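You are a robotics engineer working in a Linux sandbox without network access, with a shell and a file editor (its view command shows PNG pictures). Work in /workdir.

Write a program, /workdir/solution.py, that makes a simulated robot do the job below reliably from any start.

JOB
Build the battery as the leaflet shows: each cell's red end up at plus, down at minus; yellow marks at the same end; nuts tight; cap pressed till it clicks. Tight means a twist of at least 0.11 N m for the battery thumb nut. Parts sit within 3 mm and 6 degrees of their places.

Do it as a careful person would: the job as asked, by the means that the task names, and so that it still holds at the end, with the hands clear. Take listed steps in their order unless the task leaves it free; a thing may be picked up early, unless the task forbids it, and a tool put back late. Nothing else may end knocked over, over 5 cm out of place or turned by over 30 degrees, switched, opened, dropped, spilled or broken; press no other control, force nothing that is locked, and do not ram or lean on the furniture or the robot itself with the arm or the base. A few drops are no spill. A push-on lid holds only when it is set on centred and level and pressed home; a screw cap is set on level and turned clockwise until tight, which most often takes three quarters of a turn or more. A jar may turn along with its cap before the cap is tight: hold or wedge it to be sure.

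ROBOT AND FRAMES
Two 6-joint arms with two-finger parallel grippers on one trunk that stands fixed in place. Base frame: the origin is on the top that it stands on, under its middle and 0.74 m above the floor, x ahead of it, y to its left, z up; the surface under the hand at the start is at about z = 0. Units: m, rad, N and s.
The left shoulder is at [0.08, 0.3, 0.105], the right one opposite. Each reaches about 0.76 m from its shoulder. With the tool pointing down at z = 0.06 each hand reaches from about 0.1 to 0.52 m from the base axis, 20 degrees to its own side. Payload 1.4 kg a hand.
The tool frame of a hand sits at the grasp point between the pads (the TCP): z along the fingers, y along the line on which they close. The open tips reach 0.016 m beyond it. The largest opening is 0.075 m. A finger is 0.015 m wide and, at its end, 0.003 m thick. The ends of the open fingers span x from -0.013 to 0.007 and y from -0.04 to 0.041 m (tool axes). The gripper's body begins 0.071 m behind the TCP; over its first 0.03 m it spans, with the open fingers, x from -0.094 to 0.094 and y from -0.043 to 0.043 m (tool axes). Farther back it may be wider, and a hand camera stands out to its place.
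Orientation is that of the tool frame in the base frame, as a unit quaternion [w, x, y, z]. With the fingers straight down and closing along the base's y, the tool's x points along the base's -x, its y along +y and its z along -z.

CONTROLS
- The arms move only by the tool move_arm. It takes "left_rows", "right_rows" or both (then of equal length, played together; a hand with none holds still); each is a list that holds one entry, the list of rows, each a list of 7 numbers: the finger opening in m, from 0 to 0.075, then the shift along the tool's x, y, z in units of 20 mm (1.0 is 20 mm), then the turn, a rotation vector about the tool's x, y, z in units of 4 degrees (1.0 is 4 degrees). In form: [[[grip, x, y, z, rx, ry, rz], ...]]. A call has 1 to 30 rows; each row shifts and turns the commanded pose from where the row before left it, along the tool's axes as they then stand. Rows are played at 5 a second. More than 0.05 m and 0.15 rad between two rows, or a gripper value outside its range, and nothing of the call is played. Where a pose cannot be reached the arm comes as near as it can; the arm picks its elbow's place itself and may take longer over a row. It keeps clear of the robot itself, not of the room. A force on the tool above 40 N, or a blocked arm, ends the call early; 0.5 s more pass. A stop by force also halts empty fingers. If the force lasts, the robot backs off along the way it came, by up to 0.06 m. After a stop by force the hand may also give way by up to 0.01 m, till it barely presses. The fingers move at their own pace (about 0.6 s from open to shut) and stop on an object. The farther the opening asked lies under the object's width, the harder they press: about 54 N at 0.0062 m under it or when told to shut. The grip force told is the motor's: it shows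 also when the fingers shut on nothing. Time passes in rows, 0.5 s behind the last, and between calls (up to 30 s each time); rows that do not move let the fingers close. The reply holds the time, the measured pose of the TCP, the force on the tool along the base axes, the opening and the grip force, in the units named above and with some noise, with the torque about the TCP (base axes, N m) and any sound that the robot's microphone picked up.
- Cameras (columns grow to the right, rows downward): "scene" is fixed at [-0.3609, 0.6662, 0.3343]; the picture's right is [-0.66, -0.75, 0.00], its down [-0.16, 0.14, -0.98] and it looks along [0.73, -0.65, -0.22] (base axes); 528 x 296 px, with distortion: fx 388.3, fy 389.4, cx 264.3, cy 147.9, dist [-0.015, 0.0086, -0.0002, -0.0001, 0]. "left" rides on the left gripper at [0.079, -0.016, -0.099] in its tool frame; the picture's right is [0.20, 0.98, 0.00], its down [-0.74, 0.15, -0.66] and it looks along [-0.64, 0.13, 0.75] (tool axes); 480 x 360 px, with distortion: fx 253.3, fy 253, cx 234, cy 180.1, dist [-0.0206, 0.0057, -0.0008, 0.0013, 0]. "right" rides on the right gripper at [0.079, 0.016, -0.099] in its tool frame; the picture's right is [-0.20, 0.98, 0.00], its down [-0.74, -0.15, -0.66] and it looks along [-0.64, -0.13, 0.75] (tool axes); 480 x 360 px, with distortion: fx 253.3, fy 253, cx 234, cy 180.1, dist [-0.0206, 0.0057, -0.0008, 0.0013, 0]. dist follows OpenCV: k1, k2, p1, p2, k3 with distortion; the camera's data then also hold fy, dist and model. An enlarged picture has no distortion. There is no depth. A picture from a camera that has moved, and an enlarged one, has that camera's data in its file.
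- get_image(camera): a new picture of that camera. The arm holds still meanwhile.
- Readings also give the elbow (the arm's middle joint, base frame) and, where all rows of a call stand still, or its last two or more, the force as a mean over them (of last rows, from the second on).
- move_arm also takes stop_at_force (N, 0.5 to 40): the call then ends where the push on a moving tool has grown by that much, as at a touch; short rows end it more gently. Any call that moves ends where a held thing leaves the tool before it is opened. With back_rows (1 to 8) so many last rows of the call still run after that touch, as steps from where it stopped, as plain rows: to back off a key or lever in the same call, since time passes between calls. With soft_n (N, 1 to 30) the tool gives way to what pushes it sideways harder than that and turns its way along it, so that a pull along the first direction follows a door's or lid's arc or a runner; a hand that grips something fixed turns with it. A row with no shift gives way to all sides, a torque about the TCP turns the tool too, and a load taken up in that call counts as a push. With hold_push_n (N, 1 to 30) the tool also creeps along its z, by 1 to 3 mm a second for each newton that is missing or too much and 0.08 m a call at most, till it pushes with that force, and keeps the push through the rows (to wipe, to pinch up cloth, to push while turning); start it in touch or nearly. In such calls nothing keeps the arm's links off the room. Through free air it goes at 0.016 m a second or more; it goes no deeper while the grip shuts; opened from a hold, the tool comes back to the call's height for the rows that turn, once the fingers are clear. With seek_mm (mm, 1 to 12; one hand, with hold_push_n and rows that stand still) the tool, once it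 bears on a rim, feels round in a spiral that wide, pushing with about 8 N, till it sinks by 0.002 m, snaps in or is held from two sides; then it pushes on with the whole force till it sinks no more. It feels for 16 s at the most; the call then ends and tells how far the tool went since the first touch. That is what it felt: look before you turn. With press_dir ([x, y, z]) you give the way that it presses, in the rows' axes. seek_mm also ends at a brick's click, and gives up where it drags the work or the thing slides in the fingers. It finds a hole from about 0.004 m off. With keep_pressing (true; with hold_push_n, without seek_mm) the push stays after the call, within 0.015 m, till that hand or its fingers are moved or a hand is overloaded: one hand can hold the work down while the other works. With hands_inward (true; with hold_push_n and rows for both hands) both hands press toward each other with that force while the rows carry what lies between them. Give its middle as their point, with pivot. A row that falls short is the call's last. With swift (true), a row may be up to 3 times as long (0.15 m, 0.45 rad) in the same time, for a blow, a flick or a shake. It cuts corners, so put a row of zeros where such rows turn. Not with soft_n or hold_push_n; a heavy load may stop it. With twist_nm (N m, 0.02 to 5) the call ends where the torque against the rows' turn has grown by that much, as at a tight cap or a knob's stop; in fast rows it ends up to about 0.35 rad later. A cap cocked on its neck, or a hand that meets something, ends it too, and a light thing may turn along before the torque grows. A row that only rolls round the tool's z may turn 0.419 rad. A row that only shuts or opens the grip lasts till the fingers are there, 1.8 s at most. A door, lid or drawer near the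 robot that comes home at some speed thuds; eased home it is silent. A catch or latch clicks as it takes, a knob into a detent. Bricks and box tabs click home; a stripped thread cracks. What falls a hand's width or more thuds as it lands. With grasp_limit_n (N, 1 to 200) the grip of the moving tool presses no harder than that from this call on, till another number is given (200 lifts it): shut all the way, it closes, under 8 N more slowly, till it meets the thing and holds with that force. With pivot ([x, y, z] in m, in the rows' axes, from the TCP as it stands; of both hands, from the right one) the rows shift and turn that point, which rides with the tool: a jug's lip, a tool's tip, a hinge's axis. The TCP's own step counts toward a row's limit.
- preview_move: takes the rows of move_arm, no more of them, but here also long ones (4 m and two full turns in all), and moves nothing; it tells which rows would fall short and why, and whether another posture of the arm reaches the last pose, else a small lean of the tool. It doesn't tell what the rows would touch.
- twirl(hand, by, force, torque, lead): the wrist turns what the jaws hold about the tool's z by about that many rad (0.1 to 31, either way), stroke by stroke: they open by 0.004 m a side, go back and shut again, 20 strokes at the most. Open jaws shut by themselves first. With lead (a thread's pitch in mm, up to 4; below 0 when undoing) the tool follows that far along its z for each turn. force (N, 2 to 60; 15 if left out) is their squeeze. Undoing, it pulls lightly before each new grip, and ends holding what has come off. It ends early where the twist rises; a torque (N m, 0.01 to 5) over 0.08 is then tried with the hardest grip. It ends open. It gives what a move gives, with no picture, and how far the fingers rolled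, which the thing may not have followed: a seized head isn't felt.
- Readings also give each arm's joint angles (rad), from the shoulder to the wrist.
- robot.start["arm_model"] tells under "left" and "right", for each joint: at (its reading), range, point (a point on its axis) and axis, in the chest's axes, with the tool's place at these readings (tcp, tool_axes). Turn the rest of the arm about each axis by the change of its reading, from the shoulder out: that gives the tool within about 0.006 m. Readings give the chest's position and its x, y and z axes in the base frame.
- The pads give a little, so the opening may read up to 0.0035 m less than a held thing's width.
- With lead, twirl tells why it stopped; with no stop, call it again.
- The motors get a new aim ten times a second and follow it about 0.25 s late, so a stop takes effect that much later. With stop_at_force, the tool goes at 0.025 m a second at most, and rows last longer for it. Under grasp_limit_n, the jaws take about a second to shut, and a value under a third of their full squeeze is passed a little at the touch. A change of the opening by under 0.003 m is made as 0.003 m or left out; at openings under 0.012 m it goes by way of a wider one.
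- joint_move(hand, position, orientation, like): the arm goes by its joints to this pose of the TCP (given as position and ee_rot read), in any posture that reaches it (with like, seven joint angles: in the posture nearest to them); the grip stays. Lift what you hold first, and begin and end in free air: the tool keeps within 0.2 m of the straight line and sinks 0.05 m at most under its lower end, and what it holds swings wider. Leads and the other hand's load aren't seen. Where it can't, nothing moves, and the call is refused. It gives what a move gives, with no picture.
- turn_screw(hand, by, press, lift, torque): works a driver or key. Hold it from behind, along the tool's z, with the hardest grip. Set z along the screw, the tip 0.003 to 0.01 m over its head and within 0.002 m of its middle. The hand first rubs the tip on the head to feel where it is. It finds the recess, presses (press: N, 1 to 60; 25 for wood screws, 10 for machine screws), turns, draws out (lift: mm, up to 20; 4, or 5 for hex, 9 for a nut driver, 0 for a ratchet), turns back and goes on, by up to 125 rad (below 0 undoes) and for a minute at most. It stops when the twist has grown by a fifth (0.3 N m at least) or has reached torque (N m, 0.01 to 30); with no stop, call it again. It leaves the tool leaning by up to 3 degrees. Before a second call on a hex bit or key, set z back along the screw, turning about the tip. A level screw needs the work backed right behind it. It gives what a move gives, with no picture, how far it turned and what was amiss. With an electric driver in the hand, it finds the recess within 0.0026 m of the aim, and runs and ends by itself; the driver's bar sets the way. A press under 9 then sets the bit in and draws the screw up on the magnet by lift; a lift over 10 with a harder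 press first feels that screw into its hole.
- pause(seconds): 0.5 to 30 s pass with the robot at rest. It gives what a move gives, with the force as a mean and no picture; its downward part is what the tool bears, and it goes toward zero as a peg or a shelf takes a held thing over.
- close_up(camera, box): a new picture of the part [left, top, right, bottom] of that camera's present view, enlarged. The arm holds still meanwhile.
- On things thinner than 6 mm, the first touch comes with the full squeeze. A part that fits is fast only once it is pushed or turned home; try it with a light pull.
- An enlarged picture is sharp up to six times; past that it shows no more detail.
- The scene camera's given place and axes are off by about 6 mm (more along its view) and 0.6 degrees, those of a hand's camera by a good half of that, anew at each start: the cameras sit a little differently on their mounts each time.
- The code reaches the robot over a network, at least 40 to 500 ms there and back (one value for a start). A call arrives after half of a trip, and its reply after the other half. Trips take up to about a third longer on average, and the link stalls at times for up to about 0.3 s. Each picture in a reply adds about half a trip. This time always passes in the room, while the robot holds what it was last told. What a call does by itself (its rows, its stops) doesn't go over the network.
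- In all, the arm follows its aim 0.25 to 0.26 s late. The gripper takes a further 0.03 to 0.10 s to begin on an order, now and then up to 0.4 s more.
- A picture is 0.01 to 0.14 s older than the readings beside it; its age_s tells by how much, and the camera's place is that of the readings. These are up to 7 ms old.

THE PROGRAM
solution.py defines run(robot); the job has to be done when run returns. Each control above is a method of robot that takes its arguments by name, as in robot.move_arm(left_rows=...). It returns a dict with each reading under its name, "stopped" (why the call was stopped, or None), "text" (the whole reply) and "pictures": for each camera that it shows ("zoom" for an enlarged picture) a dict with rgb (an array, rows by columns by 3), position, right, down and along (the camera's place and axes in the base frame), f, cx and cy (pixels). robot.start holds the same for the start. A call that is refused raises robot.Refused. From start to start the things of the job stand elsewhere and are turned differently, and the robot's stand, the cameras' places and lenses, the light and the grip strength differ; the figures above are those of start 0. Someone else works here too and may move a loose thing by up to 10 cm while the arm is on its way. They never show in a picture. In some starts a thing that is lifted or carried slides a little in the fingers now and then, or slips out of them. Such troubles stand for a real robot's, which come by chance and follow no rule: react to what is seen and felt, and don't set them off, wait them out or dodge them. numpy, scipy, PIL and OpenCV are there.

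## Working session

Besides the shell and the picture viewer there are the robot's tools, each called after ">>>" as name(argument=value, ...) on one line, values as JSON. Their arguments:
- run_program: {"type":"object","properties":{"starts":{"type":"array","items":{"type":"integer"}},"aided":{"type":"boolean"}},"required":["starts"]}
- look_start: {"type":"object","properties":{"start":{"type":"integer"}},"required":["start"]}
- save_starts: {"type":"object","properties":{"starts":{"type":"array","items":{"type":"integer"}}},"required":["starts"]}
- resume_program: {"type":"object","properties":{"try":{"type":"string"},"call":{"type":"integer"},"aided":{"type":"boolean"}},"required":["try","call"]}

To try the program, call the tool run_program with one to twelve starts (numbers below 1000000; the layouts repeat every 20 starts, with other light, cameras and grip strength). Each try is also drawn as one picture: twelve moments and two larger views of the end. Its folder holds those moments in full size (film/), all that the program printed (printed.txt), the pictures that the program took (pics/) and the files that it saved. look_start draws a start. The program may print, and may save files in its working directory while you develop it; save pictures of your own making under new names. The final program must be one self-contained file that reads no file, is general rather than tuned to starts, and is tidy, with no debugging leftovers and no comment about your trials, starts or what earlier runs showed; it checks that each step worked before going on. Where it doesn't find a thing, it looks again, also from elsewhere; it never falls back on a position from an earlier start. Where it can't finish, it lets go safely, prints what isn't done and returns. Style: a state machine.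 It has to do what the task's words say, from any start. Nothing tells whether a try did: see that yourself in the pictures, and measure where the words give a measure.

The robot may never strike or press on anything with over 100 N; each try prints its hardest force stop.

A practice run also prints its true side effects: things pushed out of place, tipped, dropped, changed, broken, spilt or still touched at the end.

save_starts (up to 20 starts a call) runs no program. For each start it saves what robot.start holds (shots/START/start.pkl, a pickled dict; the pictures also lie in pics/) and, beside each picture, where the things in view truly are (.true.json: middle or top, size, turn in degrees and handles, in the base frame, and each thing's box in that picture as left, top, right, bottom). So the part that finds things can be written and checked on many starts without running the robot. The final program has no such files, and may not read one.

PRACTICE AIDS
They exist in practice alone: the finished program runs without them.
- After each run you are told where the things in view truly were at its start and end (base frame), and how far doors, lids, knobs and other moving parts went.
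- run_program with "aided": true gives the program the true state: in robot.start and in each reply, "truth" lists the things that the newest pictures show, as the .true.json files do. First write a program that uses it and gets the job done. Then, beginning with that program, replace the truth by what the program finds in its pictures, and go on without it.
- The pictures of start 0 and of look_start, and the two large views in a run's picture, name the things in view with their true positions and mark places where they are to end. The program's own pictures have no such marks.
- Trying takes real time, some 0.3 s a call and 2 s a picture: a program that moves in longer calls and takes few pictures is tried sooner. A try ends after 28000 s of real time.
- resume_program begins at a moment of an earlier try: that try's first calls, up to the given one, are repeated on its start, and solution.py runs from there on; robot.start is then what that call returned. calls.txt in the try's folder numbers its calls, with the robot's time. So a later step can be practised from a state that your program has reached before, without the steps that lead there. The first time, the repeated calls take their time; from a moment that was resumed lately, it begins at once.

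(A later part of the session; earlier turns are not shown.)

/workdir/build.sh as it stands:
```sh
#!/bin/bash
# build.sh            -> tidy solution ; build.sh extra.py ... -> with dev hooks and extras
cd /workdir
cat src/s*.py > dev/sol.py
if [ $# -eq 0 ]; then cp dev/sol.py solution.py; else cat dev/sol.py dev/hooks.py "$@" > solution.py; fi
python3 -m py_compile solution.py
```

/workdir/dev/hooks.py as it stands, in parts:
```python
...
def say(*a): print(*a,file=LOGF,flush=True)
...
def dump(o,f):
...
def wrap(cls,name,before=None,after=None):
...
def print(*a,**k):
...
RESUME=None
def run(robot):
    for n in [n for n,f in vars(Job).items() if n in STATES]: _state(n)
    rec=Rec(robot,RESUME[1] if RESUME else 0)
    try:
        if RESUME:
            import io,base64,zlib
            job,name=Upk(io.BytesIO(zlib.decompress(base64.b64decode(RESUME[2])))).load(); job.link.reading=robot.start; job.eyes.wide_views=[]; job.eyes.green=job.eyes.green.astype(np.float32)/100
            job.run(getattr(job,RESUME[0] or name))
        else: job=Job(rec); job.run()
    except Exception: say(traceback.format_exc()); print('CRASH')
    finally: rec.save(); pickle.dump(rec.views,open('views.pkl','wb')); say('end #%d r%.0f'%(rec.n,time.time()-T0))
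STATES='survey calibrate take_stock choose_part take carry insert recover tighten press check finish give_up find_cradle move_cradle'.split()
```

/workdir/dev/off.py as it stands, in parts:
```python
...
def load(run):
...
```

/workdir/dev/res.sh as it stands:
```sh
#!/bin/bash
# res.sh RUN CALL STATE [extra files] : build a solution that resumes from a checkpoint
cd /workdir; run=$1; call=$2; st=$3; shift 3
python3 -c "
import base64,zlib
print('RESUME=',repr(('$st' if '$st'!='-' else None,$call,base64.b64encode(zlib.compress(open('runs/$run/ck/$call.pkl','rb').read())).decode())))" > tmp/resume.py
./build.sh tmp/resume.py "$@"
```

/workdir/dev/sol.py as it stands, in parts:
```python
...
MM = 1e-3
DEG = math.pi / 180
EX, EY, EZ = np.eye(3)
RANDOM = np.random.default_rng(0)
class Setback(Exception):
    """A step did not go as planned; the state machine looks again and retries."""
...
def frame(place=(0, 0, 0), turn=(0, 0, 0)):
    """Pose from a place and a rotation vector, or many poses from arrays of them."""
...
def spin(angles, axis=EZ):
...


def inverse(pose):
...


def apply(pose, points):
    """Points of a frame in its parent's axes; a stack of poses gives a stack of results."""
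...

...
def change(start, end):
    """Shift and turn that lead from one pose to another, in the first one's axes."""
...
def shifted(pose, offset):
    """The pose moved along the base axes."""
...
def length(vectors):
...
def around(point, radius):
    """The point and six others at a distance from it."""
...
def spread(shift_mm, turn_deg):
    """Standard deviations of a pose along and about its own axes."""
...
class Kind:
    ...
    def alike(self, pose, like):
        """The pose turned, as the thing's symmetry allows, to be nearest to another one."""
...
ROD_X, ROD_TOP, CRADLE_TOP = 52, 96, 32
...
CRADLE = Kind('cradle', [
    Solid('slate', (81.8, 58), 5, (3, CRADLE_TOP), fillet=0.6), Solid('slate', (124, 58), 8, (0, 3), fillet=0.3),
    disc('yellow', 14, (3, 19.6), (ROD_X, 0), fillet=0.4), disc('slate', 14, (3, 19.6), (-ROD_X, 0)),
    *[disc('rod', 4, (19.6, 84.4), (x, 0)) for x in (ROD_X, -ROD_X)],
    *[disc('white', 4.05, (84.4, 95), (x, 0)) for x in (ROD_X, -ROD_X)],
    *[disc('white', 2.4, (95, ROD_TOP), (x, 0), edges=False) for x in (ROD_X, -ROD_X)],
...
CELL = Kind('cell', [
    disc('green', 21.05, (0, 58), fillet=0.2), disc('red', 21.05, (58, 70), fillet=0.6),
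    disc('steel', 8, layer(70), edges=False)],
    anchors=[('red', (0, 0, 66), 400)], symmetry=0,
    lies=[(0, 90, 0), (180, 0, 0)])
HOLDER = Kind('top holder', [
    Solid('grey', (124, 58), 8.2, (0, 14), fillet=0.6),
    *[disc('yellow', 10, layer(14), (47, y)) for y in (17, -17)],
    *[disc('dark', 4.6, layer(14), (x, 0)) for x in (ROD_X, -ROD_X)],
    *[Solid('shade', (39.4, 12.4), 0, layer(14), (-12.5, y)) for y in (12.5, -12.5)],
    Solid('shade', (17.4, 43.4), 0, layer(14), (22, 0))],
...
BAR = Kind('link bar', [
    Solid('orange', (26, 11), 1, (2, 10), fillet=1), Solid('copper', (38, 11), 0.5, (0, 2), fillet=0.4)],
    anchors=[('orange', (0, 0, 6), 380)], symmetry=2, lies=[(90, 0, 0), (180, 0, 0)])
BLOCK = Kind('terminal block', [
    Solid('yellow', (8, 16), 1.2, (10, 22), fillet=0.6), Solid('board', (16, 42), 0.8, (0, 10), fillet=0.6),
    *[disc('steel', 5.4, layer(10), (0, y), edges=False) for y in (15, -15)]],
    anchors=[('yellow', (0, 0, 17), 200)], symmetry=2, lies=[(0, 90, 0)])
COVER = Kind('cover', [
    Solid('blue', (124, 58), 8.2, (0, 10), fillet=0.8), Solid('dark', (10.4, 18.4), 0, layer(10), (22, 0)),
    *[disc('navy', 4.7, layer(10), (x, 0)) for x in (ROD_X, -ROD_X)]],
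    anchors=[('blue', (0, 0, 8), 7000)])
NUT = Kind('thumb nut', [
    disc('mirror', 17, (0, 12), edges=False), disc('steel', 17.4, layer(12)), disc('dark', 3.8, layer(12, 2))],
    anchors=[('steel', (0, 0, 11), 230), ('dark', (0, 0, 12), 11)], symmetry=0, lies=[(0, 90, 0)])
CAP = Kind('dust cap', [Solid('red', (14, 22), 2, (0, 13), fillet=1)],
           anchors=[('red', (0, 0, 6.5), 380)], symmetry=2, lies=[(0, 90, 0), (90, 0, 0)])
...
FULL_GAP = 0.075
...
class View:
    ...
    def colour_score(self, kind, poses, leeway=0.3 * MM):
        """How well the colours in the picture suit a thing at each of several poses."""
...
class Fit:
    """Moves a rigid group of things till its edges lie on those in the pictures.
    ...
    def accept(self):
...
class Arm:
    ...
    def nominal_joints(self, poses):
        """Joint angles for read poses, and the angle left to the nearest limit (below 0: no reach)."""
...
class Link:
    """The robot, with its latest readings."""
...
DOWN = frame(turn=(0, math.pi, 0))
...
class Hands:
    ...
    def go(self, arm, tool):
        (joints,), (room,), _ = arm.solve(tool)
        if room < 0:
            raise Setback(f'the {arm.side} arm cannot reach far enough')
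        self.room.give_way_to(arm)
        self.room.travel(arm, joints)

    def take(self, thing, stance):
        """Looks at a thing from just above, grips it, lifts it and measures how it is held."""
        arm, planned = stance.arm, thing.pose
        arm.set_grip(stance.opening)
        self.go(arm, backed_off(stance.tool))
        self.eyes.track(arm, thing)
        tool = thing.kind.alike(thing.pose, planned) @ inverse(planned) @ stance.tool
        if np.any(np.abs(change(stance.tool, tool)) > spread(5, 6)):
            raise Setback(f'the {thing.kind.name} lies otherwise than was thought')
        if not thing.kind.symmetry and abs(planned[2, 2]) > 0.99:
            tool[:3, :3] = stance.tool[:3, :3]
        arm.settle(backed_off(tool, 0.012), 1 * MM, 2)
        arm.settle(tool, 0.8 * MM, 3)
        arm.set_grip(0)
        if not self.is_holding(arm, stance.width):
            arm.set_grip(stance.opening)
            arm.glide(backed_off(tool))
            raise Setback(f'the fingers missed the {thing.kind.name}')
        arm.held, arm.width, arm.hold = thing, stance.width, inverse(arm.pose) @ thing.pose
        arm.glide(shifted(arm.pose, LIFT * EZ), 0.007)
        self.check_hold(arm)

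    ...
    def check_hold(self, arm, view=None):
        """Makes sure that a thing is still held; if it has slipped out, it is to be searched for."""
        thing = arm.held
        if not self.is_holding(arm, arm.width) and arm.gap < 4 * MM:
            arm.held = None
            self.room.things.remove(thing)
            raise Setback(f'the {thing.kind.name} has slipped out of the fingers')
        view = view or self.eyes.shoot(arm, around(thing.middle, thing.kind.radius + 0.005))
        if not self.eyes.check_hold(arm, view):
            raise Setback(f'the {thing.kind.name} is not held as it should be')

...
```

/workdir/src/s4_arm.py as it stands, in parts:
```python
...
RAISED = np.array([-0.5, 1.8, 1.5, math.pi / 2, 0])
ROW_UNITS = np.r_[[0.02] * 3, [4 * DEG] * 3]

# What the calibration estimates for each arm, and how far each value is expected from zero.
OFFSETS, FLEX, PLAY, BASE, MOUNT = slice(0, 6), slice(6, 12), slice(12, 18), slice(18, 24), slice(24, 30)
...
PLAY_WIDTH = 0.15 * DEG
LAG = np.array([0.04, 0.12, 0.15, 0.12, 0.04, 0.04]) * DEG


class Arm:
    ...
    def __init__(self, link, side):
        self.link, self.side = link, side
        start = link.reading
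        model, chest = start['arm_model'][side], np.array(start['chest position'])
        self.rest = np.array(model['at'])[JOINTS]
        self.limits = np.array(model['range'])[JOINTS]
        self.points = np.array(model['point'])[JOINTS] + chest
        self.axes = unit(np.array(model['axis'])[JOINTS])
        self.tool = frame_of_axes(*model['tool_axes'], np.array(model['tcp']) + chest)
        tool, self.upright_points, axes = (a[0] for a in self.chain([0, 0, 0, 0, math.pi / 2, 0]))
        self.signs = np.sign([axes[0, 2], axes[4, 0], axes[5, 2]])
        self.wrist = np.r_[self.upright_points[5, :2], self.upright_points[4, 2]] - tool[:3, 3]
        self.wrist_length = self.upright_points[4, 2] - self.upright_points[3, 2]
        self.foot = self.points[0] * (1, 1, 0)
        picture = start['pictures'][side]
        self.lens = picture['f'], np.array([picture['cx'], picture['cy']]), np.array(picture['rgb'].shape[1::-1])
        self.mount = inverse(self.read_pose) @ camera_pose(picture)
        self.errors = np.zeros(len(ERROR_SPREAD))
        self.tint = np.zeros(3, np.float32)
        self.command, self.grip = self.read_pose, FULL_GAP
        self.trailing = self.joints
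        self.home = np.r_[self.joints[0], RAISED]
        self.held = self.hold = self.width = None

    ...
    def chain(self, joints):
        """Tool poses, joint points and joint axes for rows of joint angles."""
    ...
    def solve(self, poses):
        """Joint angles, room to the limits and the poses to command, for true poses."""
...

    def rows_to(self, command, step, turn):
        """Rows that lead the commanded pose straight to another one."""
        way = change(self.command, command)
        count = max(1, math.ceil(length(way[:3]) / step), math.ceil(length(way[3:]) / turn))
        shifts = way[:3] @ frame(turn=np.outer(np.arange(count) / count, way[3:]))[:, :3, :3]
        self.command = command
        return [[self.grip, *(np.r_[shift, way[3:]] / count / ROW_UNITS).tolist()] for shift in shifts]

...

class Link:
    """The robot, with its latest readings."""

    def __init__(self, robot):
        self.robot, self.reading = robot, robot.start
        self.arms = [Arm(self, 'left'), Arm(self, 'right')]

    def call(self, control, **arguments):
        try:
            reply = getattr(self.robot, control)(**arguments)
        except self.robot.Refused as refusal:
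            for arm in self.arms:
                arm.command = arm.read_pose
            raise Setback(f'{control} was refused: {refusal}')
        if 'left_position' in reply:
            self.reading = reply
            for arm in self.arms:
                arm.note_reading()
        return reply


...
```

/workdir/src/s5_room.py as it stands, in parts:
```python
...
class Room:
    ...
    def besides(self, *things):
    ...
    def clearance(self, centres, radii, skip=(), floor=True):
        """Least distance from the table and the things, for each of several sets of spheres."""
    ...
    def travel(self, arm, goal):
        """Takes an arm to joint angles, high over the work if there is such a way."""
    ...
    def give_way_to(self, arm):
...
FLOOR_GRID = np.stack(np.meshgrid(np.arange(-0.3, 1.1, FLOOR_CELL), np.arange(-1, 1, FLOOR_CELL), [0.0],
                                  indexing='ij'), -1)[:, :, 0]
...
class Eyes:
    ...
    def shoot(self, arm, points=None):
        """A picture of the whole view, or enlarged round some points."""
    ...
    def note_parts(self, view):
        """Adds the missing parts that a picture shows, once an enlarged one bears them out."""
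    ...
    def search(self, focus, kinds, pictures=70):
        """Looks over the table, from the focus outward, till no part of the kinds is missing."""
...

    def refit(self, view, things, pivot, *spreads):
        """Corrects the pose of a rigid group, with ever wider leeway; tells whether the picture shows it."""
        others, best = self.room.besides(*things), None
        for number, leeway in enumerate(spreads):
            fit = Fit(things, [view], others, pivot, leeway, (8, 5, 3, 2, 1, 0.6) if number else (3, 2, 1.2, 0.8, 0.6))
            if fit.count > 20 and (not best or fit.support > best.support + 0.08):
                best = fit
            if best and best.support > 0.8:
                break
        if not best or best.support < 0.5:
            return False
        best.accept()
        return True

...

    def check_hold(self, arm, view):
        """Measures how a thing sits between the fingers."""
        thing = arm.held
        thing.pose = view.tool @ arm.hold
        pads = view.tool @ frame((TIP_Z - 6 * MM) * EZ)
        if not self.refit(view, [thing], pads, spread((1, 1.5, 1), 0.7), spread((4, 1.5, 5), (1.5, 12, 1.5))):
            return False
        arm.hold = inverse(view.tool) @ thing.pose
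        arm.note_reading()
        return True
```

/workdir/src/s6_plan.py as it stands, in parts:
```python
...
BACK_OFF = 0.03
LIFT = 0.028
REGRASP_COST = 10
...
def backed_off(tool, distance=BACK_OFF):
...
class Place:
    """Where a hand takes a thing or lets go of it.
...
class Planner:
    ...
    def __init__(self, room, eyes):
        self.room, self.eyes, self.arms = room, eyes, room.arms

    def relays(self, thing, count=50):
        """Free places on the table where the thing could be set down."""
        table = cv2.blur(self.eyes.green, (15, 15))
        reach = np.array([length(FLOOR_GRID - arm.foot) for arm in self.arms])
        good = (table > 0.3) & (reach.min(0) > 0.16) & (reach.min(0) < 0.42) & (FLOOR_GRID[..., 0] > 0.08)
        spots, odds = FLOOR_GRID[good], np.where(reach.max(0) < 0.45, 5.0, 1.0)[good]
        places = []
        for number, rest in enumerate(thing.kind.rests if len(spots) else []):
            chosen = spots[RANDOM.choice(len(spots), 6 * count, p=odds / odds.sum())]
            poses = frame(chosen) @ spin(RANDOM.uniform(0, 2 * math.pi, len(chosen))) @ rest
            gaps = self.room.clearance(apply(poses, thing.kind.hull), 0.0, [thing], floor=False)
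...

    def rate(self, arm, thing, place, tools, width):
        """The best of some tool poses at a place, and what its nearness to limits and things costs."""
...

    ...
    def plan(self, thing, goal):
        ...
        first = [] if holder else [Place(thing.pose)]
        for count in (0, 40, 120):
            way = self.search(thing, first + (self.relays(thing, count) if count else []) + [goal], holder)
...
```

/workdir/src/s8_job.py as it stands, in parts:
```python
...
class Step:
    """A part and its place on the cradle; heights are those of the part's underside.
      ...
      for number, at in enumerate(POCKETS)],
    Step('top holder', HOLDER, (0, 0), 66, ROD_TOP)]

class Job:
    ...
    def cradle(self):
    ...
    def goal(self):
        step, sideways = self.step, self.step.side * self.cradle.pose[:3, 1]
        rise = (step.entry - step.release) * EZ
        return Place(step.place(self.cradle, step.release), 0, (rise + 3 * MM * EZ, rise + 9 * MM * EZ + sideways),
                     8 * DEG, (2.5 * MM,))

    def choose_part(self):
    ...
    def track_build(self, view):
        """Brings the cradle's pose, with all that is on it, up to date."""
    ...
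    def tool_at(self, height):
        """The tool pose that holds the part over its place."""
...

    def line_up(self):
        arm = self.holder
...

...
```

```bash
cd /workdir && python3 - <<'E'
s=open('src/s4_arm.py').read()
a=s.index("    def rows_to(self, command, step, turn):"); b=s.index("class Link:")
s=s[:a]+'''    def rows(self, start, end, step, turn):
        """Rows that shift and turn the commanded pose as from one pose straight to another."""
        way = change(start, end)
        count = max(1, math.ceil(length(way[:3]) / step), math.ceil(length(way[3:]) / turn))
        shifts = way[:3] @ frame(turn=np.outer(np.arange(count) / count, way[3:]))[:, :3, :3]
        return [[self.grip, *(np.r_[shift, way[3:]] / count / ROW_UNITS).tolist()] for shift in shifts]

    def still(self, count=1):
        return [[self.grip] + [0.0] * 6] * count

    def play(self, rows, **options):
        """Plays rows; gives the reason if they were stopped."""
        for first in range(0, len(rows), 30):
            batch = {self.side + '_rows': [rows[first:first + 30]]}
            stopped = self.link.call('move_arm', **batch, **options)['stopped']
            if stopped:
                return stopped
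        return None

    def move(self, rows):
        stopped = self.play(rows)
        if stopped:
            raise Setback(f'the {self.side} arm was {stopped}')

    def follow(self, path):
        """Moves along straight lines in joint space."""
        rows, last = [], self.read_pose
        for start, end in zip(path, path[1:]):
            count = 1 + int(np.abs(end - start).max() / 0.02)
            poses = self.chain(np.linspace(start, end, count + 1)[1:])[0]
            for pose, after in zip(poses, [*poses[1:], None]):
                if after is None or np.any(length(change(last, after).reshape(2, 3)) > (0.04, 0.145)):
                    rows += self.rows(last, pose, 0.045, 0.148)
                    last = pose
            rows += self.still()
        self.move(rows)

    def glide(self, pose, step=0.01):
        """Moves the command in a straight line by what the tool lacks of a pose."""
        if self.solve(pose)[1][0] < 0:
            raise Setback(f'the {self.side} arm cannot reach far enough')
        self.move(self.rows(self.pose, pose, step, 0.08))

    def settle(self, pose, tolerance=1 * MM, tries=3):
        """Brings the tool to a pose in free air, as closely as friction allows."""
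        for _ in range(tries):
            self.glide(pose)
            if length(self.pose[:3, 3] - pose[:3, 3]) < tolerance:
                return

    def steer_down(self, pose, stride=2 * MM):
        """Sinks to a pose in free air by short steps; joints that keep moving take corrections best."""
        for _ in range(3 + int((self.pose[2, 3] - pose[2, 3]) / stride)):
            height = self.pose[2, 3] - pose[2, 3]
            if height < 0.7 * MM:
                return
            self.glide(shifted(pose, max(height - stride, 0) * EZ))

    def sink(self, depth, force):
        """Sinks straight down by a depth, or till it presses with a force; gives the depth that is left."""
        goal, spare = self.pose[2, 3] - depth, force / STIFFNESS
        while depth > 0.5 * MM and spare > 0.8 * MM:
            stride = min(depth + 0.3 * MM, spare, 0.008)
            self.glide(shifted(self.pose, -stride * EZ), 2.5 * MM)
            spare -= stride - (depth - (self.pose[2, 3] - goal))
            depth = self.pose[2, 3] - goal
        return depth

    def ease(self):
        """Takes back a downward push."""
        for _ in range(4):
            push = self.link.reading[self.side + '_contact_force'][2]
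            if push < 3:
                return
            self.move(self.rows(self.pose, shifted(self.pose, (push - 1.5) / STIFFNESS * EZ), 0.01, 1) + self.still(2))

    def set_grip(self, gap, **options):
        self.grip = float(np.clip(gap, 0, FULL_GAP))
        self.play(self.still(2), **options)


'''+s[b:]
s=s.replace("LAG = np.array([0.04, 0.12, 0.15, 0.12, 0.04, 0.04]) * DEG\n","")
s=s.replace("ROW_UNITS = np.r_[[0.02] * 3, [4 * DEG] * 3]\n","ROW_UNITS = np.r_[[0.02] * 3, [4 * DEG] * 3]\nSTIFFNESS = 1100\n")
s=s.replace("self.command, self.grip = self.read_pose, FULL_GAP","self.grip = FULL_GAP")
s=s.replace('''            for arm in self.arms:
                arm.command = arm.read_pose
''','')
open('src/s4_arm.py','w').write(s)

s=open('src/s5_room.py').read()
a=s.index("    def refit(self, view, things, pivot, *spreads):"); b=s.index("    def check_hold(self, arm, view):")
s=s[:a]+'''    def refit(self, view, things, pivot, tight, loose):
        """Corrects the pose of a rigid group, with more leeway if that suits far better; gives the fit's support."""
        others = self.room.besides(*things)
        fit = Fit(things, [view], others, pivot, tight, (3, 2, 1.2, 0.8, 0.6))
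        if fit.support < 0.75:
            wide = Fit(things, [view], others, pivot, loose, (8, 5, 3, 2, 1, 0.6))
            if wide.support > max(fit.support + 0.12, 0.65):
                fit = wide
        if fit.support < 0.4 or fit.count < 20:
            return 0.0
        fit.accept()
        return fit.support

    def track(self, arm, thing):
        """Brings a loose thing's pose up to date from where the camera is; forgets it if it has gone."""
        view = self.shoot(arm, around(thing.middle, thing.kind.radius + 0.01))
        support = self.refit(view, [thing], frame(thing.middle), spread((2.5, 2.5, 0.7), (0.7, 0.7, 4)),
                             spread((6, 6, 2), 10))
        if support > 0.8 or support > 0.5 and view.colour_score(thing.kind, thing.pose[None])[0] > 0.45:
            return
        self.room.things.remove(thing)
        self.note_parts(self.shoot(arm))
        raise Setback(f'the {thing.kind.name} is no longer where it was')

'''+s[b:]
open('src/s5_room.py','w').write(s)

s=open('src/s6_plan.py').read()
s=s.replace('''        self.room, self.eyes, self.arms = room, eyes, room.arms
''','''        self.room, self.eyes, self.arms = room, eyes, room.arms
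        self.recent = []
''')
a=s.index("    def relays("); b=s.index("    def rate(")
s=s[:a]+'''    def relays(self, thing, goal, count):
        """Free places, well within the table, where the thing could be set down."""
        near, wide = (cv2.blur(self.eyes.green, (size, size)) for size in (11, 35))
        reach = np.array([length(FLOOR_GRID - arm.foot) for arm in self.arms])
        good = (near > 0.3) & (wide > 0) & (reach.min(0) > 0.16) & (reach.min(0) < 0.42) & (FLOOR_GRID[..., 0] > 0.08)
        spots, odds = FLOOR_GRID[good], np.where(reach.max(0) < 0.45, 4.0, 1.0)[good]
        places = []
        for number, rest in enumerate(thing.kind.rests if len(spots) else []):
            chosen = spots[RANDOM.choice(len(spots), 4 * count, p=odds / odds.sum())]
            poses = frame(chosen) @ spin(RANDOM.uniform(0, 2 * math.pi, len(chosen))) @ rest
            gaps = self.room.clearance(apply(poses, thing.kind.hull), 0.0, [thing], floor=False)
            costs = REGRASP_COST + (number > 0) + 150 * np.maximum(0.03 - gaps, 0) + 5 * length(chosen - goal.pose[:3, 3])
            places += [Place(poses[k], costs[k]) for k in np.flatnonzero(gaps > 0.015)[:count]]
        return places

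'''+s[b:]
a=s.index("        for count in (0, 40, 120):")
s=s[:a]+'''        way = self.search(thing, first + [goal], holder)
        if not way and self.recent:
            way = self.search(thing, first + self.recent + [goal], holder)
        for count in (30, 100):
            way = way or self.search(thing, first + self.relays(thing, goal, count) + [goal], holder)
        if not way:
            raise Setback(f'no way was found to bring the {thing.kind.name} to its place')
        self.recent = [stance.place for stance in way[1::2][:None if holder else -1]]
        return way
'''
open('src/s6_plan.py','w').write(s)
E
cat > src/s7_hands.py <<'E'


# ---------------------------------------------------------------------------------------------
# Taking things and setting them down

class Hands:
    def __init__(self, room, eyes):
        self.room, self.eyes = room, eyes

    def go(self, arm, tool):
        (joints,), (room,), _ = arm.solve(tool)
        if room < 0:
            raise Setback(f'the {arm.side} arm cannot reach far enough')
        self.room.give_way_to(arm)
        self.room.travel(arm, joints)

    def take(self, thing, stance):
        """Looks at a thing from just above, grips it, lifts it and measures how it is held."""
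        arm, planned = stance.arm, thing.pose
        arm.set_grip(stance.opening)
        self.go(arm, backed_off(stance.tool))
        self.eyes.track(arm, thing)
        tool = thing.kind.alike(thing.pose, planned) @ inverse(planned) @ stance.tool
        if np.any(np.abs(change(stance.tool, tool)) > spread(8, 8)):
            raise Setback(f'the {thing.kind.name} lies otherwise than was thought')
        arm.settle(backed_off(tool, 0.014), 2 * MM, 2)
        arm.glide(backed_off(tool, 0.005))
        arm.settle(tool, 0.8 * MM, 2)
        arm.set_grip(0)
        if not stance.width - 4.5 * MM < arm.gap < stance.width + 2 * MM:
            self.let_go(arm, stance.opening)
            raise Setback(f'the fingers missed the {thing.kind.name}')
        arm.held, arm.width, arm.hold = thing, stance.width, inverse(arm.pose) @ thing.pose
        arm.glide(shifted(arm.pose, (LIFT + 2 * MM) * EZ), 0.007)
        self.check_hold(arm)

    def check_hold(self, arm, view=None):
        """Makes sure that a thing is still held; if it has slipped out, it is to be searched for."""
        thing = arm.held
        if arm.gap < 3 * MM:
            arm.held = None
            self.room.things.remove(thing)
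            raise Setback(f'the {thing.kind.name} has slipped out of the fingers')
        view = view or self.eyes.shoot(arm, around(thing.middle, thing.kind.radius + 0.005))
        if not self.eyes.check_hold(arm, view):
            raise Setback(f'the {thing.kind.name} is not held as it should be')

    def let_go(self, arm, opening, distance=BACK_OFF):
        arm.ease()
        arm.set_grip(opening)
        arm.held = None
        arm.settle(backed_off(arm.pose, distance), 5 * MM, 2)

    def set_down(self, stance):
        arm, thing = stance.arm, stance.arm.held
        self.go(arm, shifted(stance.tool, LIFT * EZ))
        self.check_hold(arm)
        place = thing.kind.alike(stance.place.pose, thing.pose)
        tool = place @ inverse(arm.hold)
        arm.settle(shifted(tool, 0.012 * EZ), 2 * MM, 2)
        arm.glide(shifted(tool, 0.005 * EZ))
        arm.sink(arm.pose[2, 3] - tool[2, 3] + 3 * MM, 2.5)
        place[:2, 3] += arm.pose[:2, 3] - tool[:2, 3]
        self.let_go(arm, stance.opening)
        thing.pose = place
E
python3 - <<'E'
s=open('/workdir/src/s8_job.py').read()
s=s.replace("    Step('top holder', HOLDER, (0, 0), 66, ROD_TOP)]","""    Step('top holder', HOLDER, (0, 0), 67, ROD_TOP, side=45),
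    *[Step(f'link bar {number + 1}', BAR, (-12.5, y), 75, 81, 78.5) for number, y in enumerate((12.5, -12.5))],
    Step('terminal block', BLOCK, (22, 0), 75, 81),
    Step('cover', COVER, (0, 0), 81, ROD_TOP + 2, side=45),
    *[Step(f'thumb nut {number + 1}', NUT, (x, 0), 91, ROD_TOP) for number, x in enumerate((ROD_X, -ROD_X))],
    Step('dust cap', CAP, (22, 0), 91, 97)]""")
s=s.replace('''        step, sideways = self.step, self.step.side * self.cradle.pose[:3, 1]
''','''        step, sideways = self.step, self.step.side * self.cradle.pose[:3, 1]
        if step.kind is not CELL:
            foot = min((arm.foot - self.cradle.middle for arm in self.arms), key=length)
            sideways *= np.sign(sideways @ foot)
''').replace("rise + 9 * MM * EZ + sideways","rise + 10 * MM * EZ + sideways")
a=s.index("    def line_up(self):"); b=s.index("def run(robot)")
s=s[:a]+'''    def sight(self, whole):
        """Measures the held part, and the build if enough of it shows, in one picture."""
        arm = self.holder
        view = self.eyes.shoot(arm, np.r_[apply(self.part.pose, self.part.kind.corners),
                                          apply(self.cradle.pose, CRADLE.corners)])
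        self.hands.check_hold(arm, view)
        if whole:
            self.track_build(view)

    def insert(self):
        arm, step = self.holder, self.step
        self.sight(True)
        arm.settle(self.tool_at(step.entry + 9 * MM), 1.5 * MM)
        arm.steer_down(self.tool_at(step.entry + 4 * MM))
        self.sight(step.kind not in (HOLDER, COVER))
        arm.steer_down(self.tool_at(step.entry + 0.5 * MM), 1.2 * MM)
        miss = arm.pose[:3, 3] - self.tool_at(step.entry)[:3, 3]
        left = arm.sink(arm.pose[2, 3] - self.tool_at(step.release)[2, 3] + (step.release == step.seat) * 4 * MM, 6)
        print(step.name, 'miss', (miss / MM).round(1), 'left', round(left / MM, 1), 'height', round((arm.pose[2, 3] - self.tool_at(0)[2, 3]) / MM, 1))
        return self.release

    def release(self):
        arm, step = self.holder, self.step
        self.hands.let_go(arm, self.stance.opening, 0.02)
        self.part.pose = step.place(self.cradle, step.seat)
        self.built.append(self.part)
        self.eyes.shoot(arm, apply(self.cradle.pose, CRADLE.corners))
        self.setbacks = 0
        return self.choose_part


'''+s[b:]
open('/workdir/src/s8_job.py','w').write(s)
E
sed -i "s/find_cradle move_cradle'/find_cradle move_cradle release'/" dev/hooks.py
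cat > dev/x1.py <<'E'
STEPS=STEPS[:12]
def _fix(j,*a):
    j.planner.__dict__.setdefault('recent',[])
    for t,s in zip(j.built[1:],STEPS): t.pose=s.place(j.cradle,s.seat)
wrap(Job,'run',before=_fix)
def _stop(j):
    if j.step.kind is NUT: raise KeyError('stop')
wrap(Job,'release',before=_stop)
E
dev/res.sh 012_start5 459 - dev/x1.py
cat > dev/show.sh <<'E'
#!/bin/bash
# show.sh RUN [pattern to drop]
grep -vE "${2:-glide}" /workdir/runs/$1/dev.txt | cut -c1-${3:-170} | awk '/^(take|carry|insert|choose|recover|release|check) ?/{printf "%s ", $1" "$2" "$5" "$6" "$7; next}{print}' | sed 's/  */ /g'
E
chmod +x dev/show.sh
```

```text
(no output)
```

>>> resume_program(try="012_start5", call=459, aided=true)

```text
start 5: the program ran to its end; ended at 1029 s after 257 calls; force stops 0; side effects: none; picture: runs/014_start5/film.png
truly, at the start (base frame, m): cell cradle middle [0.295, 0.123, 0.048], turned -22.0 degrees; round cell middle [0.238, 0.408, 0.039], turned 106.0 degrees; round cell middle [0.348, 0.384, 0.039], turned 123.0 degrees; round cell middle [0.242, 0.343, 0.039], turned 129.0 degrees; round cell middle [0.332, 0.345, 0.039], turned -90.0 degrees; round cell middle [0.248, 0.298, 0.039], turned -112.0 degrees; round cell middle [0.332, 0.288, 0.039], turned -90.0 degrees; link bar middle [0.142, -0.229, 0.005], turned 21.0 degrees; link bar middle [0.268, -0.198, 0.009], turned -90.0 degrees; top holder middle [0.272, -0.08, 0.011], turned -90.0 degrees; terminal block middle [0.322, -0.178, 0.015], turned -90.0 degrees; battery cover middle [0.362, -0.08, 0.009], turned -90.0 degrees; battery thumb nut middle [0.38, -0.178, 0.01], turned -90.0 degrees; battery thumb nut middle [0.419, -0.265, 0.008], turned 15.0 degrees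; dust cap middle [0.382, -0.229, 0.011], turned 81.0 degrees; cell tray middle [0.294, 0.345, 0.01], turned -90.0 degrees
truly, at the end (base frame, m): cell cradle middle [0.298, 0.122, 0.048], turned -30.0 degrees; round cell middle [0.313, 0.099, 0.039], turned 14.0 degrees; round cell middle [0.326, 0.121, 0.039], turned 146.0 degrees; round cell middle [0.27, 0.124, 0.039], turned 164.0 degrees; round cell middle [0.283, 0.145, 0.039], turned 95.0 degrees; round cell middle [0.292, 0.111, 0.039], turned 4.0 degrees; round cell middle [0.304, 0.133, 0.039], turned -86.0 degrees; link bar middle [0.28, 0.118, 0.082], turned -31.0 degrees; link bar middle [0.293, 0.139, 0.082], turned -30.0 degrees; top holder middle [0.298, 0.122, 0.074], turned -30.0 degrees; terminal block middle [0.316, 0.11, 0.088], turned 149.0 degrees; battery cover middle [0.103, -0.14, 0.005], turned -167.0 degrees; battery thumb nut middle [0.38, -0.178, 0.01], turned -90.0 degrees; battery thumb nut middle [0.42, -0.264, 0.008], turned 16.0 degrees; dust cap middle [0.382, -0.229, 0.011], turned 81.0 degrees; battery kit tray middle [0.304, -0.13, 0.005], turned -90.0 degrees
link bar 1 miss [-0.4  0.1  0.6] left 0.2 height 78.7
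link bar 2 miss [-0.5  1.4  0.7] left -0.6 height 77.9
the fingers missed the terminal block.
terminal block miss [-0.   0.4 -0.6] left 4.0 height 75.0
the fingers missed the cover.
the fingers missed the cover.
the fingers missed the cover.
the fingers missed the cover.
the fingers missed the cover.
the fingers missed the cover.
```

```bash
cd /workdir && dev/show.sh 014_start5
```

```text
choose_part #459 link bar 1 take #459 plan link bar r1(27,-20) r0(18,7) l0(18,7) l0(29,14)
 #463 refit link bar 0.9714285714285714 s0.97 n70 [-0.7, -1.0, 0.2] [-0.3, 0.6, -0.6] 
 #470 refit link bar 1.0 s1.00 n36 [-1.0, 0.5, 0.1] [0.3, 0.3, -0.4] 
carry #470 plan link bar r0(18,7) l0(18,7) l0(29,14)
 #472 refit link bar 0.9722222222222222 s0.97 n36 [-0.1, -0.0, 0.2] [0.0, 0.0, -0.1] 
take #481 plan link bar l0(18,7) l0(29,14)
 #485 refit link bar 0.9577464788732394 s0.96 n71 [-0.1, -0.6, 0.6] [0.2, -0.8, 0.1] 
 #492 refit link bar 0.9459459459459459 s0.95 n37 [-0.8, -0.8, 1.2] [0.3, 0.6, 0.1] 
carry #492 plan link bar l1(29,14)
insert #493 #494 refit link bar 0.9428571428571428 s0.94 n35 [-0.3, -0.1, 0.7] [0.3, 0.4, -0.0] 
 #494 refit cradle 0.8888888888888888 s0.89 n342 [0.2, -0.3, -0.6] [-0.0, -0.3, 0.2] 
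 #500 refit link bar 0.7428571428571429 s0.73 n33 [-0.7, 0.0, 1.0] [-0.1, 0.6, 0.6] wide
 #500 refit cradle 0.8975903614457831 s0.90 n332 [-0.8, -0.2, -1.1] [-0.0, -0.2, -0.1] 
 !! link bar 1 miss [-0.4 0.1 0.6] left 0.2 height 78.7
release #505 choose_part #508 link bar 2 take #508 plan link bar r1(14,-23) r0(18,8) l0(18,8) l0(28,12)
 #512 refit link bar 0.9014084507042254 s0.90 n71 [3.5, 2.0, -0.5] [0.2, 0.7, 0.3] 
 #519 refit link bar 0.8461538461538461 s0.85 n39 [0.6, 2.5, -0.0] [-0.3, -0.2, -0.2] 
carry #519 plan link bar r0(18,8) l0(18,8) l0(28,12)
 #521 refit link bar 0.9166666666666666 s0.92 n36 [0.9, -0.1, -0.2] [-0.6, -0.4, 0.1] 
take #532 plan link bar l0(18,8) l0(28,12)
 #536 refit link bar 0.7887323943661971 s0.79 n71 [-0.7, -0.4, -0.4] [0.3, 0.2, -0.2] 
 #544 refit link bar 0.9444444444444444 s0.94 n36 [-0.5, -0.2, 1.5] [0.0, 0.5, 0.4] 
carry #544 plan link bar l1(28,12)
insert #545 #546 refit link bar 0.8611111111111112 s0.86 n36 [0.1, -0.3, 0.3] [-0.0, 0.2, 0.3] 
 #546 refit cradle 0.7651006711409396 s0.77 n298 [0.5, 0.1, -0.3] [-0.1, -0.5, 0.0] 
 #551 refit link bar 0.7714285714285715 s0.77 n35 [-0.0, 0.0, 0.0] [0.0, 0.0, 0.0] 
 #551 refit cradle 0.7422360248447205 s0.72 n319 [-0.8, 0.3, -0.3] [-0.1, -0.5, -0.1] wide
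 !! link bar 2 miss [-0.5 1.4 0.7] left -0.6 height 77.9
release #556 choose_part #559 terminal block take #559 plan terminal block r0(32,-17) r0(15,6) l0(15,6) l0(31,12)
 #563 refit terminal block 1.0 s1.00 n110 [-0.2, -0.2, -0.0] [-0.5, -0.1, -0.2] 
 !! the fingers missed the terminal block.
recover #571 choose_part #571 terminal block take #571 plan terminal block r1(32,-18) r0(15,6) l0(15,6) l0(31,12)
 #574 refit terminal block 1.0 s1.00 n112 [-0.6, 0.2, 0.1] [-0.5, -0.1, 0.7] 
 #581 refit terminal block 1.0 s1.00 n57 [0.3, 0.3, -0.1] [0.3, -0.3, 0.0] 
carry #581 plan terminal block r0(15,6) l0(15,6) l0(31,12)
 #583 refit terminal block 1.0 s1.00 n55 [-0.1, -0.0, 0.1] [0.2, -0.0, 0.0] 
take #593 plan terminal block l0(15,6) l0(31,12)
 #597 refit terminal block 1.0 s1.00 n116 [1.1, -0.2, -1.0] [0.7, -0.6, 0.5] 
 #605 refit terminal block 0.9818181818181818 s0.98 n55 [-0.0, 0.2, 0.0] [-0.0, -0.2, -1.1] 
carry #605 plan terminal block l1(31,12)
insert #606 #607 refit terminal block 0.9818181818181818 s0.98 n55 [0.1, 0.0, 0.3] [-0.4, -0.4, 0.0] 
 #607 refit cradle 0.7199248120300752 s0.73 n532 [-0.2, 0.4, -0.2] [-0.1, -0.2, -0.1] wide
 #613 refit terminal block 1.0 s1.00 n54 [-0.1, 0.1, 0.2] [0.0, -0.2, -0.4] 
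 #613 refit cradle 0.7012750455373407 s0.69 n549 [-0.6, 0.0, -0.2] [-0.1, -0.1, -0.1] wide
 !! terminal block miss [-0. 0.4 -0.6] left 4.0 height 75.0
release #622 choose_part #627 cover take #627 plan cover r0(36,-8) r0(10,-14) l0(10,-14) l0(29,13)
 #631 refit cover 0.9166666666666666 s0.92 n204 [-0.1, 0.6, 0.0] [-0.1, -0.3, -0.1] 
 #639 refit cover 0.8620689655172413 s0.86 n174 [2.0, 1.0, 0.3] [0.1, -0.0, -0.1] 
carry #639 plan cover r0(10,-14) l0(10,-14) l0(29,13)
 #641 refit cover 0.8057142857142857 s0.81 n175 [0.0, -0.0, 0.0] [0.1, 0.2, 0.1] 
take #649 plan cover l0(10,-14) l0(29,13)
 #653 refit cover 0.8382352941176471 s0.84 n204 [1.0, -0.3, -1.5] [0.1, -0.2, 0.1] 
 !! the fingers missed the cover.
recover #661 choose_part #661 cover take #661 plan cover l0(10,-14) l0(29,13)
 #664 refit cover 0.8382352941176471 s0.84 n204 [0.0, 0.0, -0.3] [0.0, 0.1, 0.1] 
 !! the fingers missed the cover.
recover #672 choose_part #672 cover take #672 plan cover l0(10,-14) l0(29,13)
 #675 refit cover 0.8235294117647058 s0.82 n204 [0.3, 0.0, -0.1] [-0.0, 0.1, 0.0] 
 !! the fingers missed the cover.
recover #683 choose_part #683 cover take #683 plan cover l0(10,-14) l0(29,13)
 #686 refit cover 0.8235294117647058 s0.82 n204 [-0.1, 0.3, -0.3] [0.1, -0.0, 0.0] 
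 !! the fingers missed the cover.
recover #694 choose_part #694 cover take #694 plan cover l0(10,-14) l0(29,13)
 #697 refit cover 0.8284313725490197 s0.83 n204 [0.2, -0.2, 0.4] [-0.0, 0.0, 0.0] 
 !! the fingers missed the cover.
recover #705 choose_part #705 cover take #705 plan cover l0(10,-14) l0(29,13)
 #708 refit cover 0.8284313725490197 s0.83 n204 [-0.5, -0.1, -0.2] [-0.0, -0.0, -0.1] 
 !! the fingers missed the cover.
end #716 r335
```

```bash
cd /workdir && python3 - <<'E'
import pickle
log=pickle.load(open('runs/014_start5/log.pkl','rb'))
for c in (468,490,566,567,568,569,570,579,603,637,657,658,659,660,669,670):
    n,k,r=log[c-459]; s='left' if 'left_rows' in k else 'right'; print(c,n,s,k[s+'_rows'][0][0][0],r['t'],r[s+'_position'],r[s+'_finger_gap'],r[s+'_grip_force'],r[s+'_contact_force'])
E
python3 dev/vw.py 014_start5 500 613 551 653 639 626
```

```text
468 move_arm right 0.0 757.8 [0.2684, -0.1989, 0.0227] 0.01 52.2 [0.1, 0.6, -0.1]
490 move_arm left 0.0 786.1 [0.1815, 0.0639, 0.0219] 0.0099 52.2 [0.0, -1.9, 0.9]
566 move_arm right 0.02 865.1 [0.3227, -0.1756, 0.0391] 0.0197 0.0 [0.5, 0.7, 0.9]
567 move_arm right 0.02 865.9 [0.321, -0.1765, 0.0305] 0.0197 0.1 [0.6, -0.4, 1.6]
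568 move_arm right 0.02 866.7 [0.3208, -0.1769, 0.03] 0.0197 0.0 [-1.4, -0.9, -0.1]
569 move_arm right 0.0 867.8 [0.321, -0.1769, 0.0302] 0.0148 52.4 [-2.6, -0.3, -0.7]
570 move_arm right 0.02 868.8 [0.321, -0.177, 0.0302] 0.0197 0.1 [-1.3, -0.7, 0.2]
579 move_arm right 0.0 877.0 [0.3212, -0.1765, 0.0315] 0.007 52.2 [0.9, -0.7, 1.6]
603 move_arm left 0.0 908.4 [0.1506, 0.0492, 0.0296] 0.007 51.6 [-1.3, -0.2, 0.0]
637 move_arm right 0.0 946.4 [0.3599, -0.0827, 0.0206] 0.0571 52.0 [-0.6, -0.4, 0.0]
657 move_arm left 0.07 973.7 [0.0948, -0.1467, 0.0563] 0.0702 0.1 [0.9, 0.3, 0.4]
658 move_arm left 0.07 974.5 [0.0948, -0.1467, 0.0563] 0.0702 0.0 [0.7, -0.2, 0.3]
659 move_arm left 0.0 975.9 [0.0945, -0.1465, 0.0541] 0.0 40.0 [-0.1, 0.8, 0.2]
660 move_arm left 0.07 977.2 [0.0948, -0.1469, 0.0538] 0.0704 0.2 [0.6, -0.5, 0.7]
669 move_arm left 0.07 984.4 [0.095, -0.1486, 0.0571] 0.0704 0.0 [-0.2, -0.6, 0.5]
670 move_arm left 0.0 985.7 [0.095, -0.1484, 0.0546] 0.0 40.1 [-0.3, 1.8, 0.2]Traceback (most recent call last):
  File "/workdir/dev/vw.py", line 9, in <module>
    n,k,r=log[c-n0]; p=r['pictures']['zoom']; im=np.ascontiguousarray(p['rgb'][...,::-1])
                       ~~~~~~~~~~~~~^^^^^^^^
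KeyError: 'zoom'
```

View /workdir/tmp/a.png

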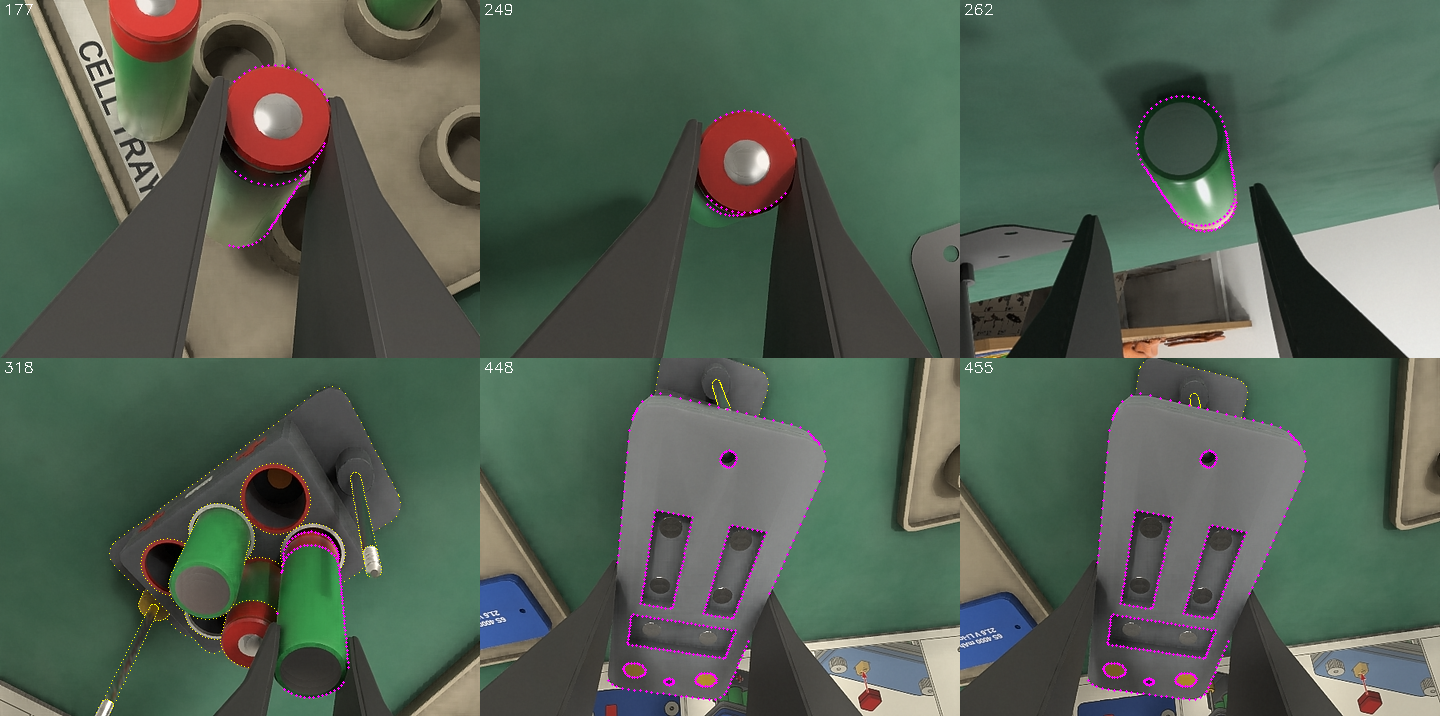

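```bash
cd /workdir && python3 - <<'E'
import pickle
log=pickle.load(open('runs/014_start5/log.pkl','rb'))
for c in (652,654,655,656,657):
    n,k,r=log[c-459]; print(c,n,r['t'],r['left_position'],r['left_ee_rot'],r['left_joint angles'],r['left_elbow'],r['left_contact_force'],[l for l in r['text'].split('\n') if not l.startswith(('left_','right_','chest','t:'))])
print(r['right_position'],r['right_joint angles'])
E
python3 dev/vw.py 014_start5 500 613 551 653 639 627
```

```text
652 move_arm 970.1 [0.0953, -0.144, 0.0619] [0.02, 0.994, 0.103, -0.02] [1.574, 0.698, 0.0, 1.126, 1.272, 1.536, -1.36] [0.0589, 0.1101, 0.3071] [0.2, 3.2, -0.6] ["left joints allow a turn about the tool's z of: [0.524, -0.524]"]
654 move_arm 971.4 [0.0949, -0.1467, 0.0564] [0.022, 0.994, 0.102, -0.02] [1.576, 0.71, 0.0, 1.129, 1.255, 1.536, -1.36] [0.059, 0.1079, 0.3051] [-1.2, 1.3, 0.4] ["left hand out of reach, approached as far as the arm can: row 2 (row 2: the arm would meet the robot's body; short by 0.008 m and 0.0 rad)", "left joints allow a turn about the tool's z of: [0.524, -0.349]"]
655 move_arm 972.2 [0.0949, -0.1467, 0.0564] [0.022, 0.994, 0.102, -0.02] [1.576, 0.71, 0.0, 1.129, 1.255, 1.536, -1.36] [0.059, 0.1079, 0.3051] [-0.4, -0.2, 0.4] ["left hand out of reach, approached as far as the arm can: row 1 (row 1: the arm would meet the robot's body; short by 0.01 m and 0.0 rad)", "left joints allow a turn about the tool's z of: [0.524, -0.349]"]
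656 move_arm 973.0 [0.0948, -0.1467, 0.0563] [0.022, 0.994, 0.102, -0.02] [1.576, 0.71, 0.0, 1.129, 1.255, 1.536, -1.36] [0.059, 0.1079, 0.3051] [0.5, 0.3, 0.6] ["left hand out of reach, approached as far as the arm can: row 1 (row 1: the arm would meet the robot's body; short by 0.008 m and 0.0 rad)", "left joints allow a turn about the tool's z of: [0.524, -0.349]"]
657 move_arm 973.7 [0.0948, -0.1467, 0.0563] [0.022, 0.994, 0.102, -0.02] [1.576, 0.71, 0.0, 1.129, 1.255, 1.536, -1.36] [0.059, 0.1079, 0.3051] [0.9, 0.3, 0.4] ["left hand out of reach, approached as far as the arm can: row 1 (row 1: the arm would meet the robot's body; short by 0.008 m and 0.0 rad)", "left joints allow a turn about the tool's z of: [0.524, -0.349]"]
[0.2133, -0.2999, 0.2181] [-0.002, -0.497, 0.0, 1.803, 1.496, 1.567, -0.007]
```

View /workdir/tmp/a.png

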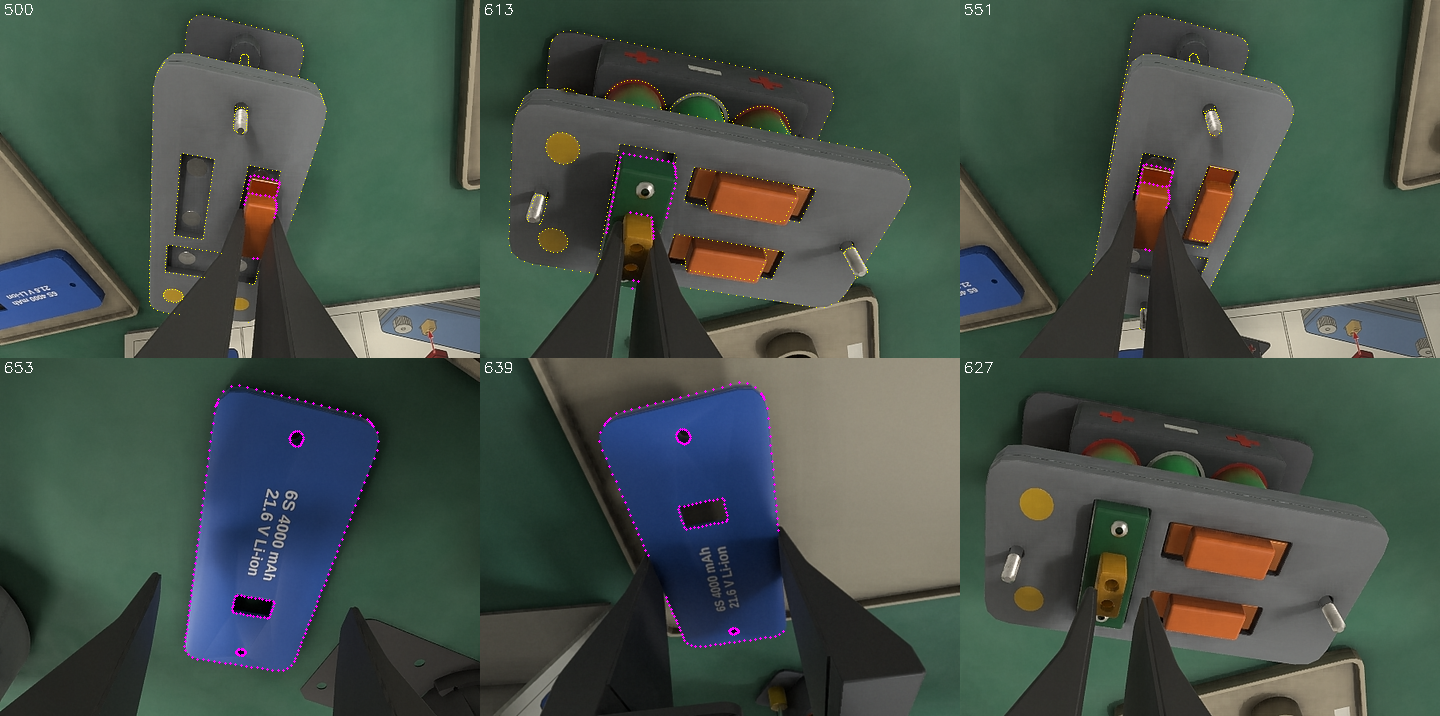

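```bash
cd /workdir && cat > dev/e7.py <<'E'
def run(robot):
    link=Link(robot); out=[]
    for a in link.arms: a.follow([a.joints,a.home])
    a=link.arms[0]; a.follow([a.joints,np.r_[0.9,0.0,1.5,1.5,math.pi/2,0]]); rng=np.random.default_rng(0)
    while len(out)<420:
        T=frame((rng.uniform(-0.02,.22),rng.uniform(-.2,.5),rng.uniform(.02,.1)))@frame(turn=np.r_[rng.normal(size=2)*.35*(rng.random()<.5),0])@spin(rng.uniform(0,6.3))@DOWN
        (q,),(room,)=a.nominal_joints(T[None])
        if room<.05: continue
        qs=np.linspace(a.joints,q,5); P=a.chain(qs)[0]; P[0]=a.read_pose
        rows=[r for p0,p1 in zip(P,P[1:]) for r in a.rows(p0,p1,9,9)]
        try: r=robot.preview_move(left_rows=[rows])
        except robot.Refused as e: say('refused',e); break
        out.append((T,q,r['text']))
    pickle.dump((out,link.arms[1].joints),open('out.pkl','wb'))
    for o in out[:6]: say(o[2][:400])
E
./build.sh dev/e7.py
```

```text
(no output)
```

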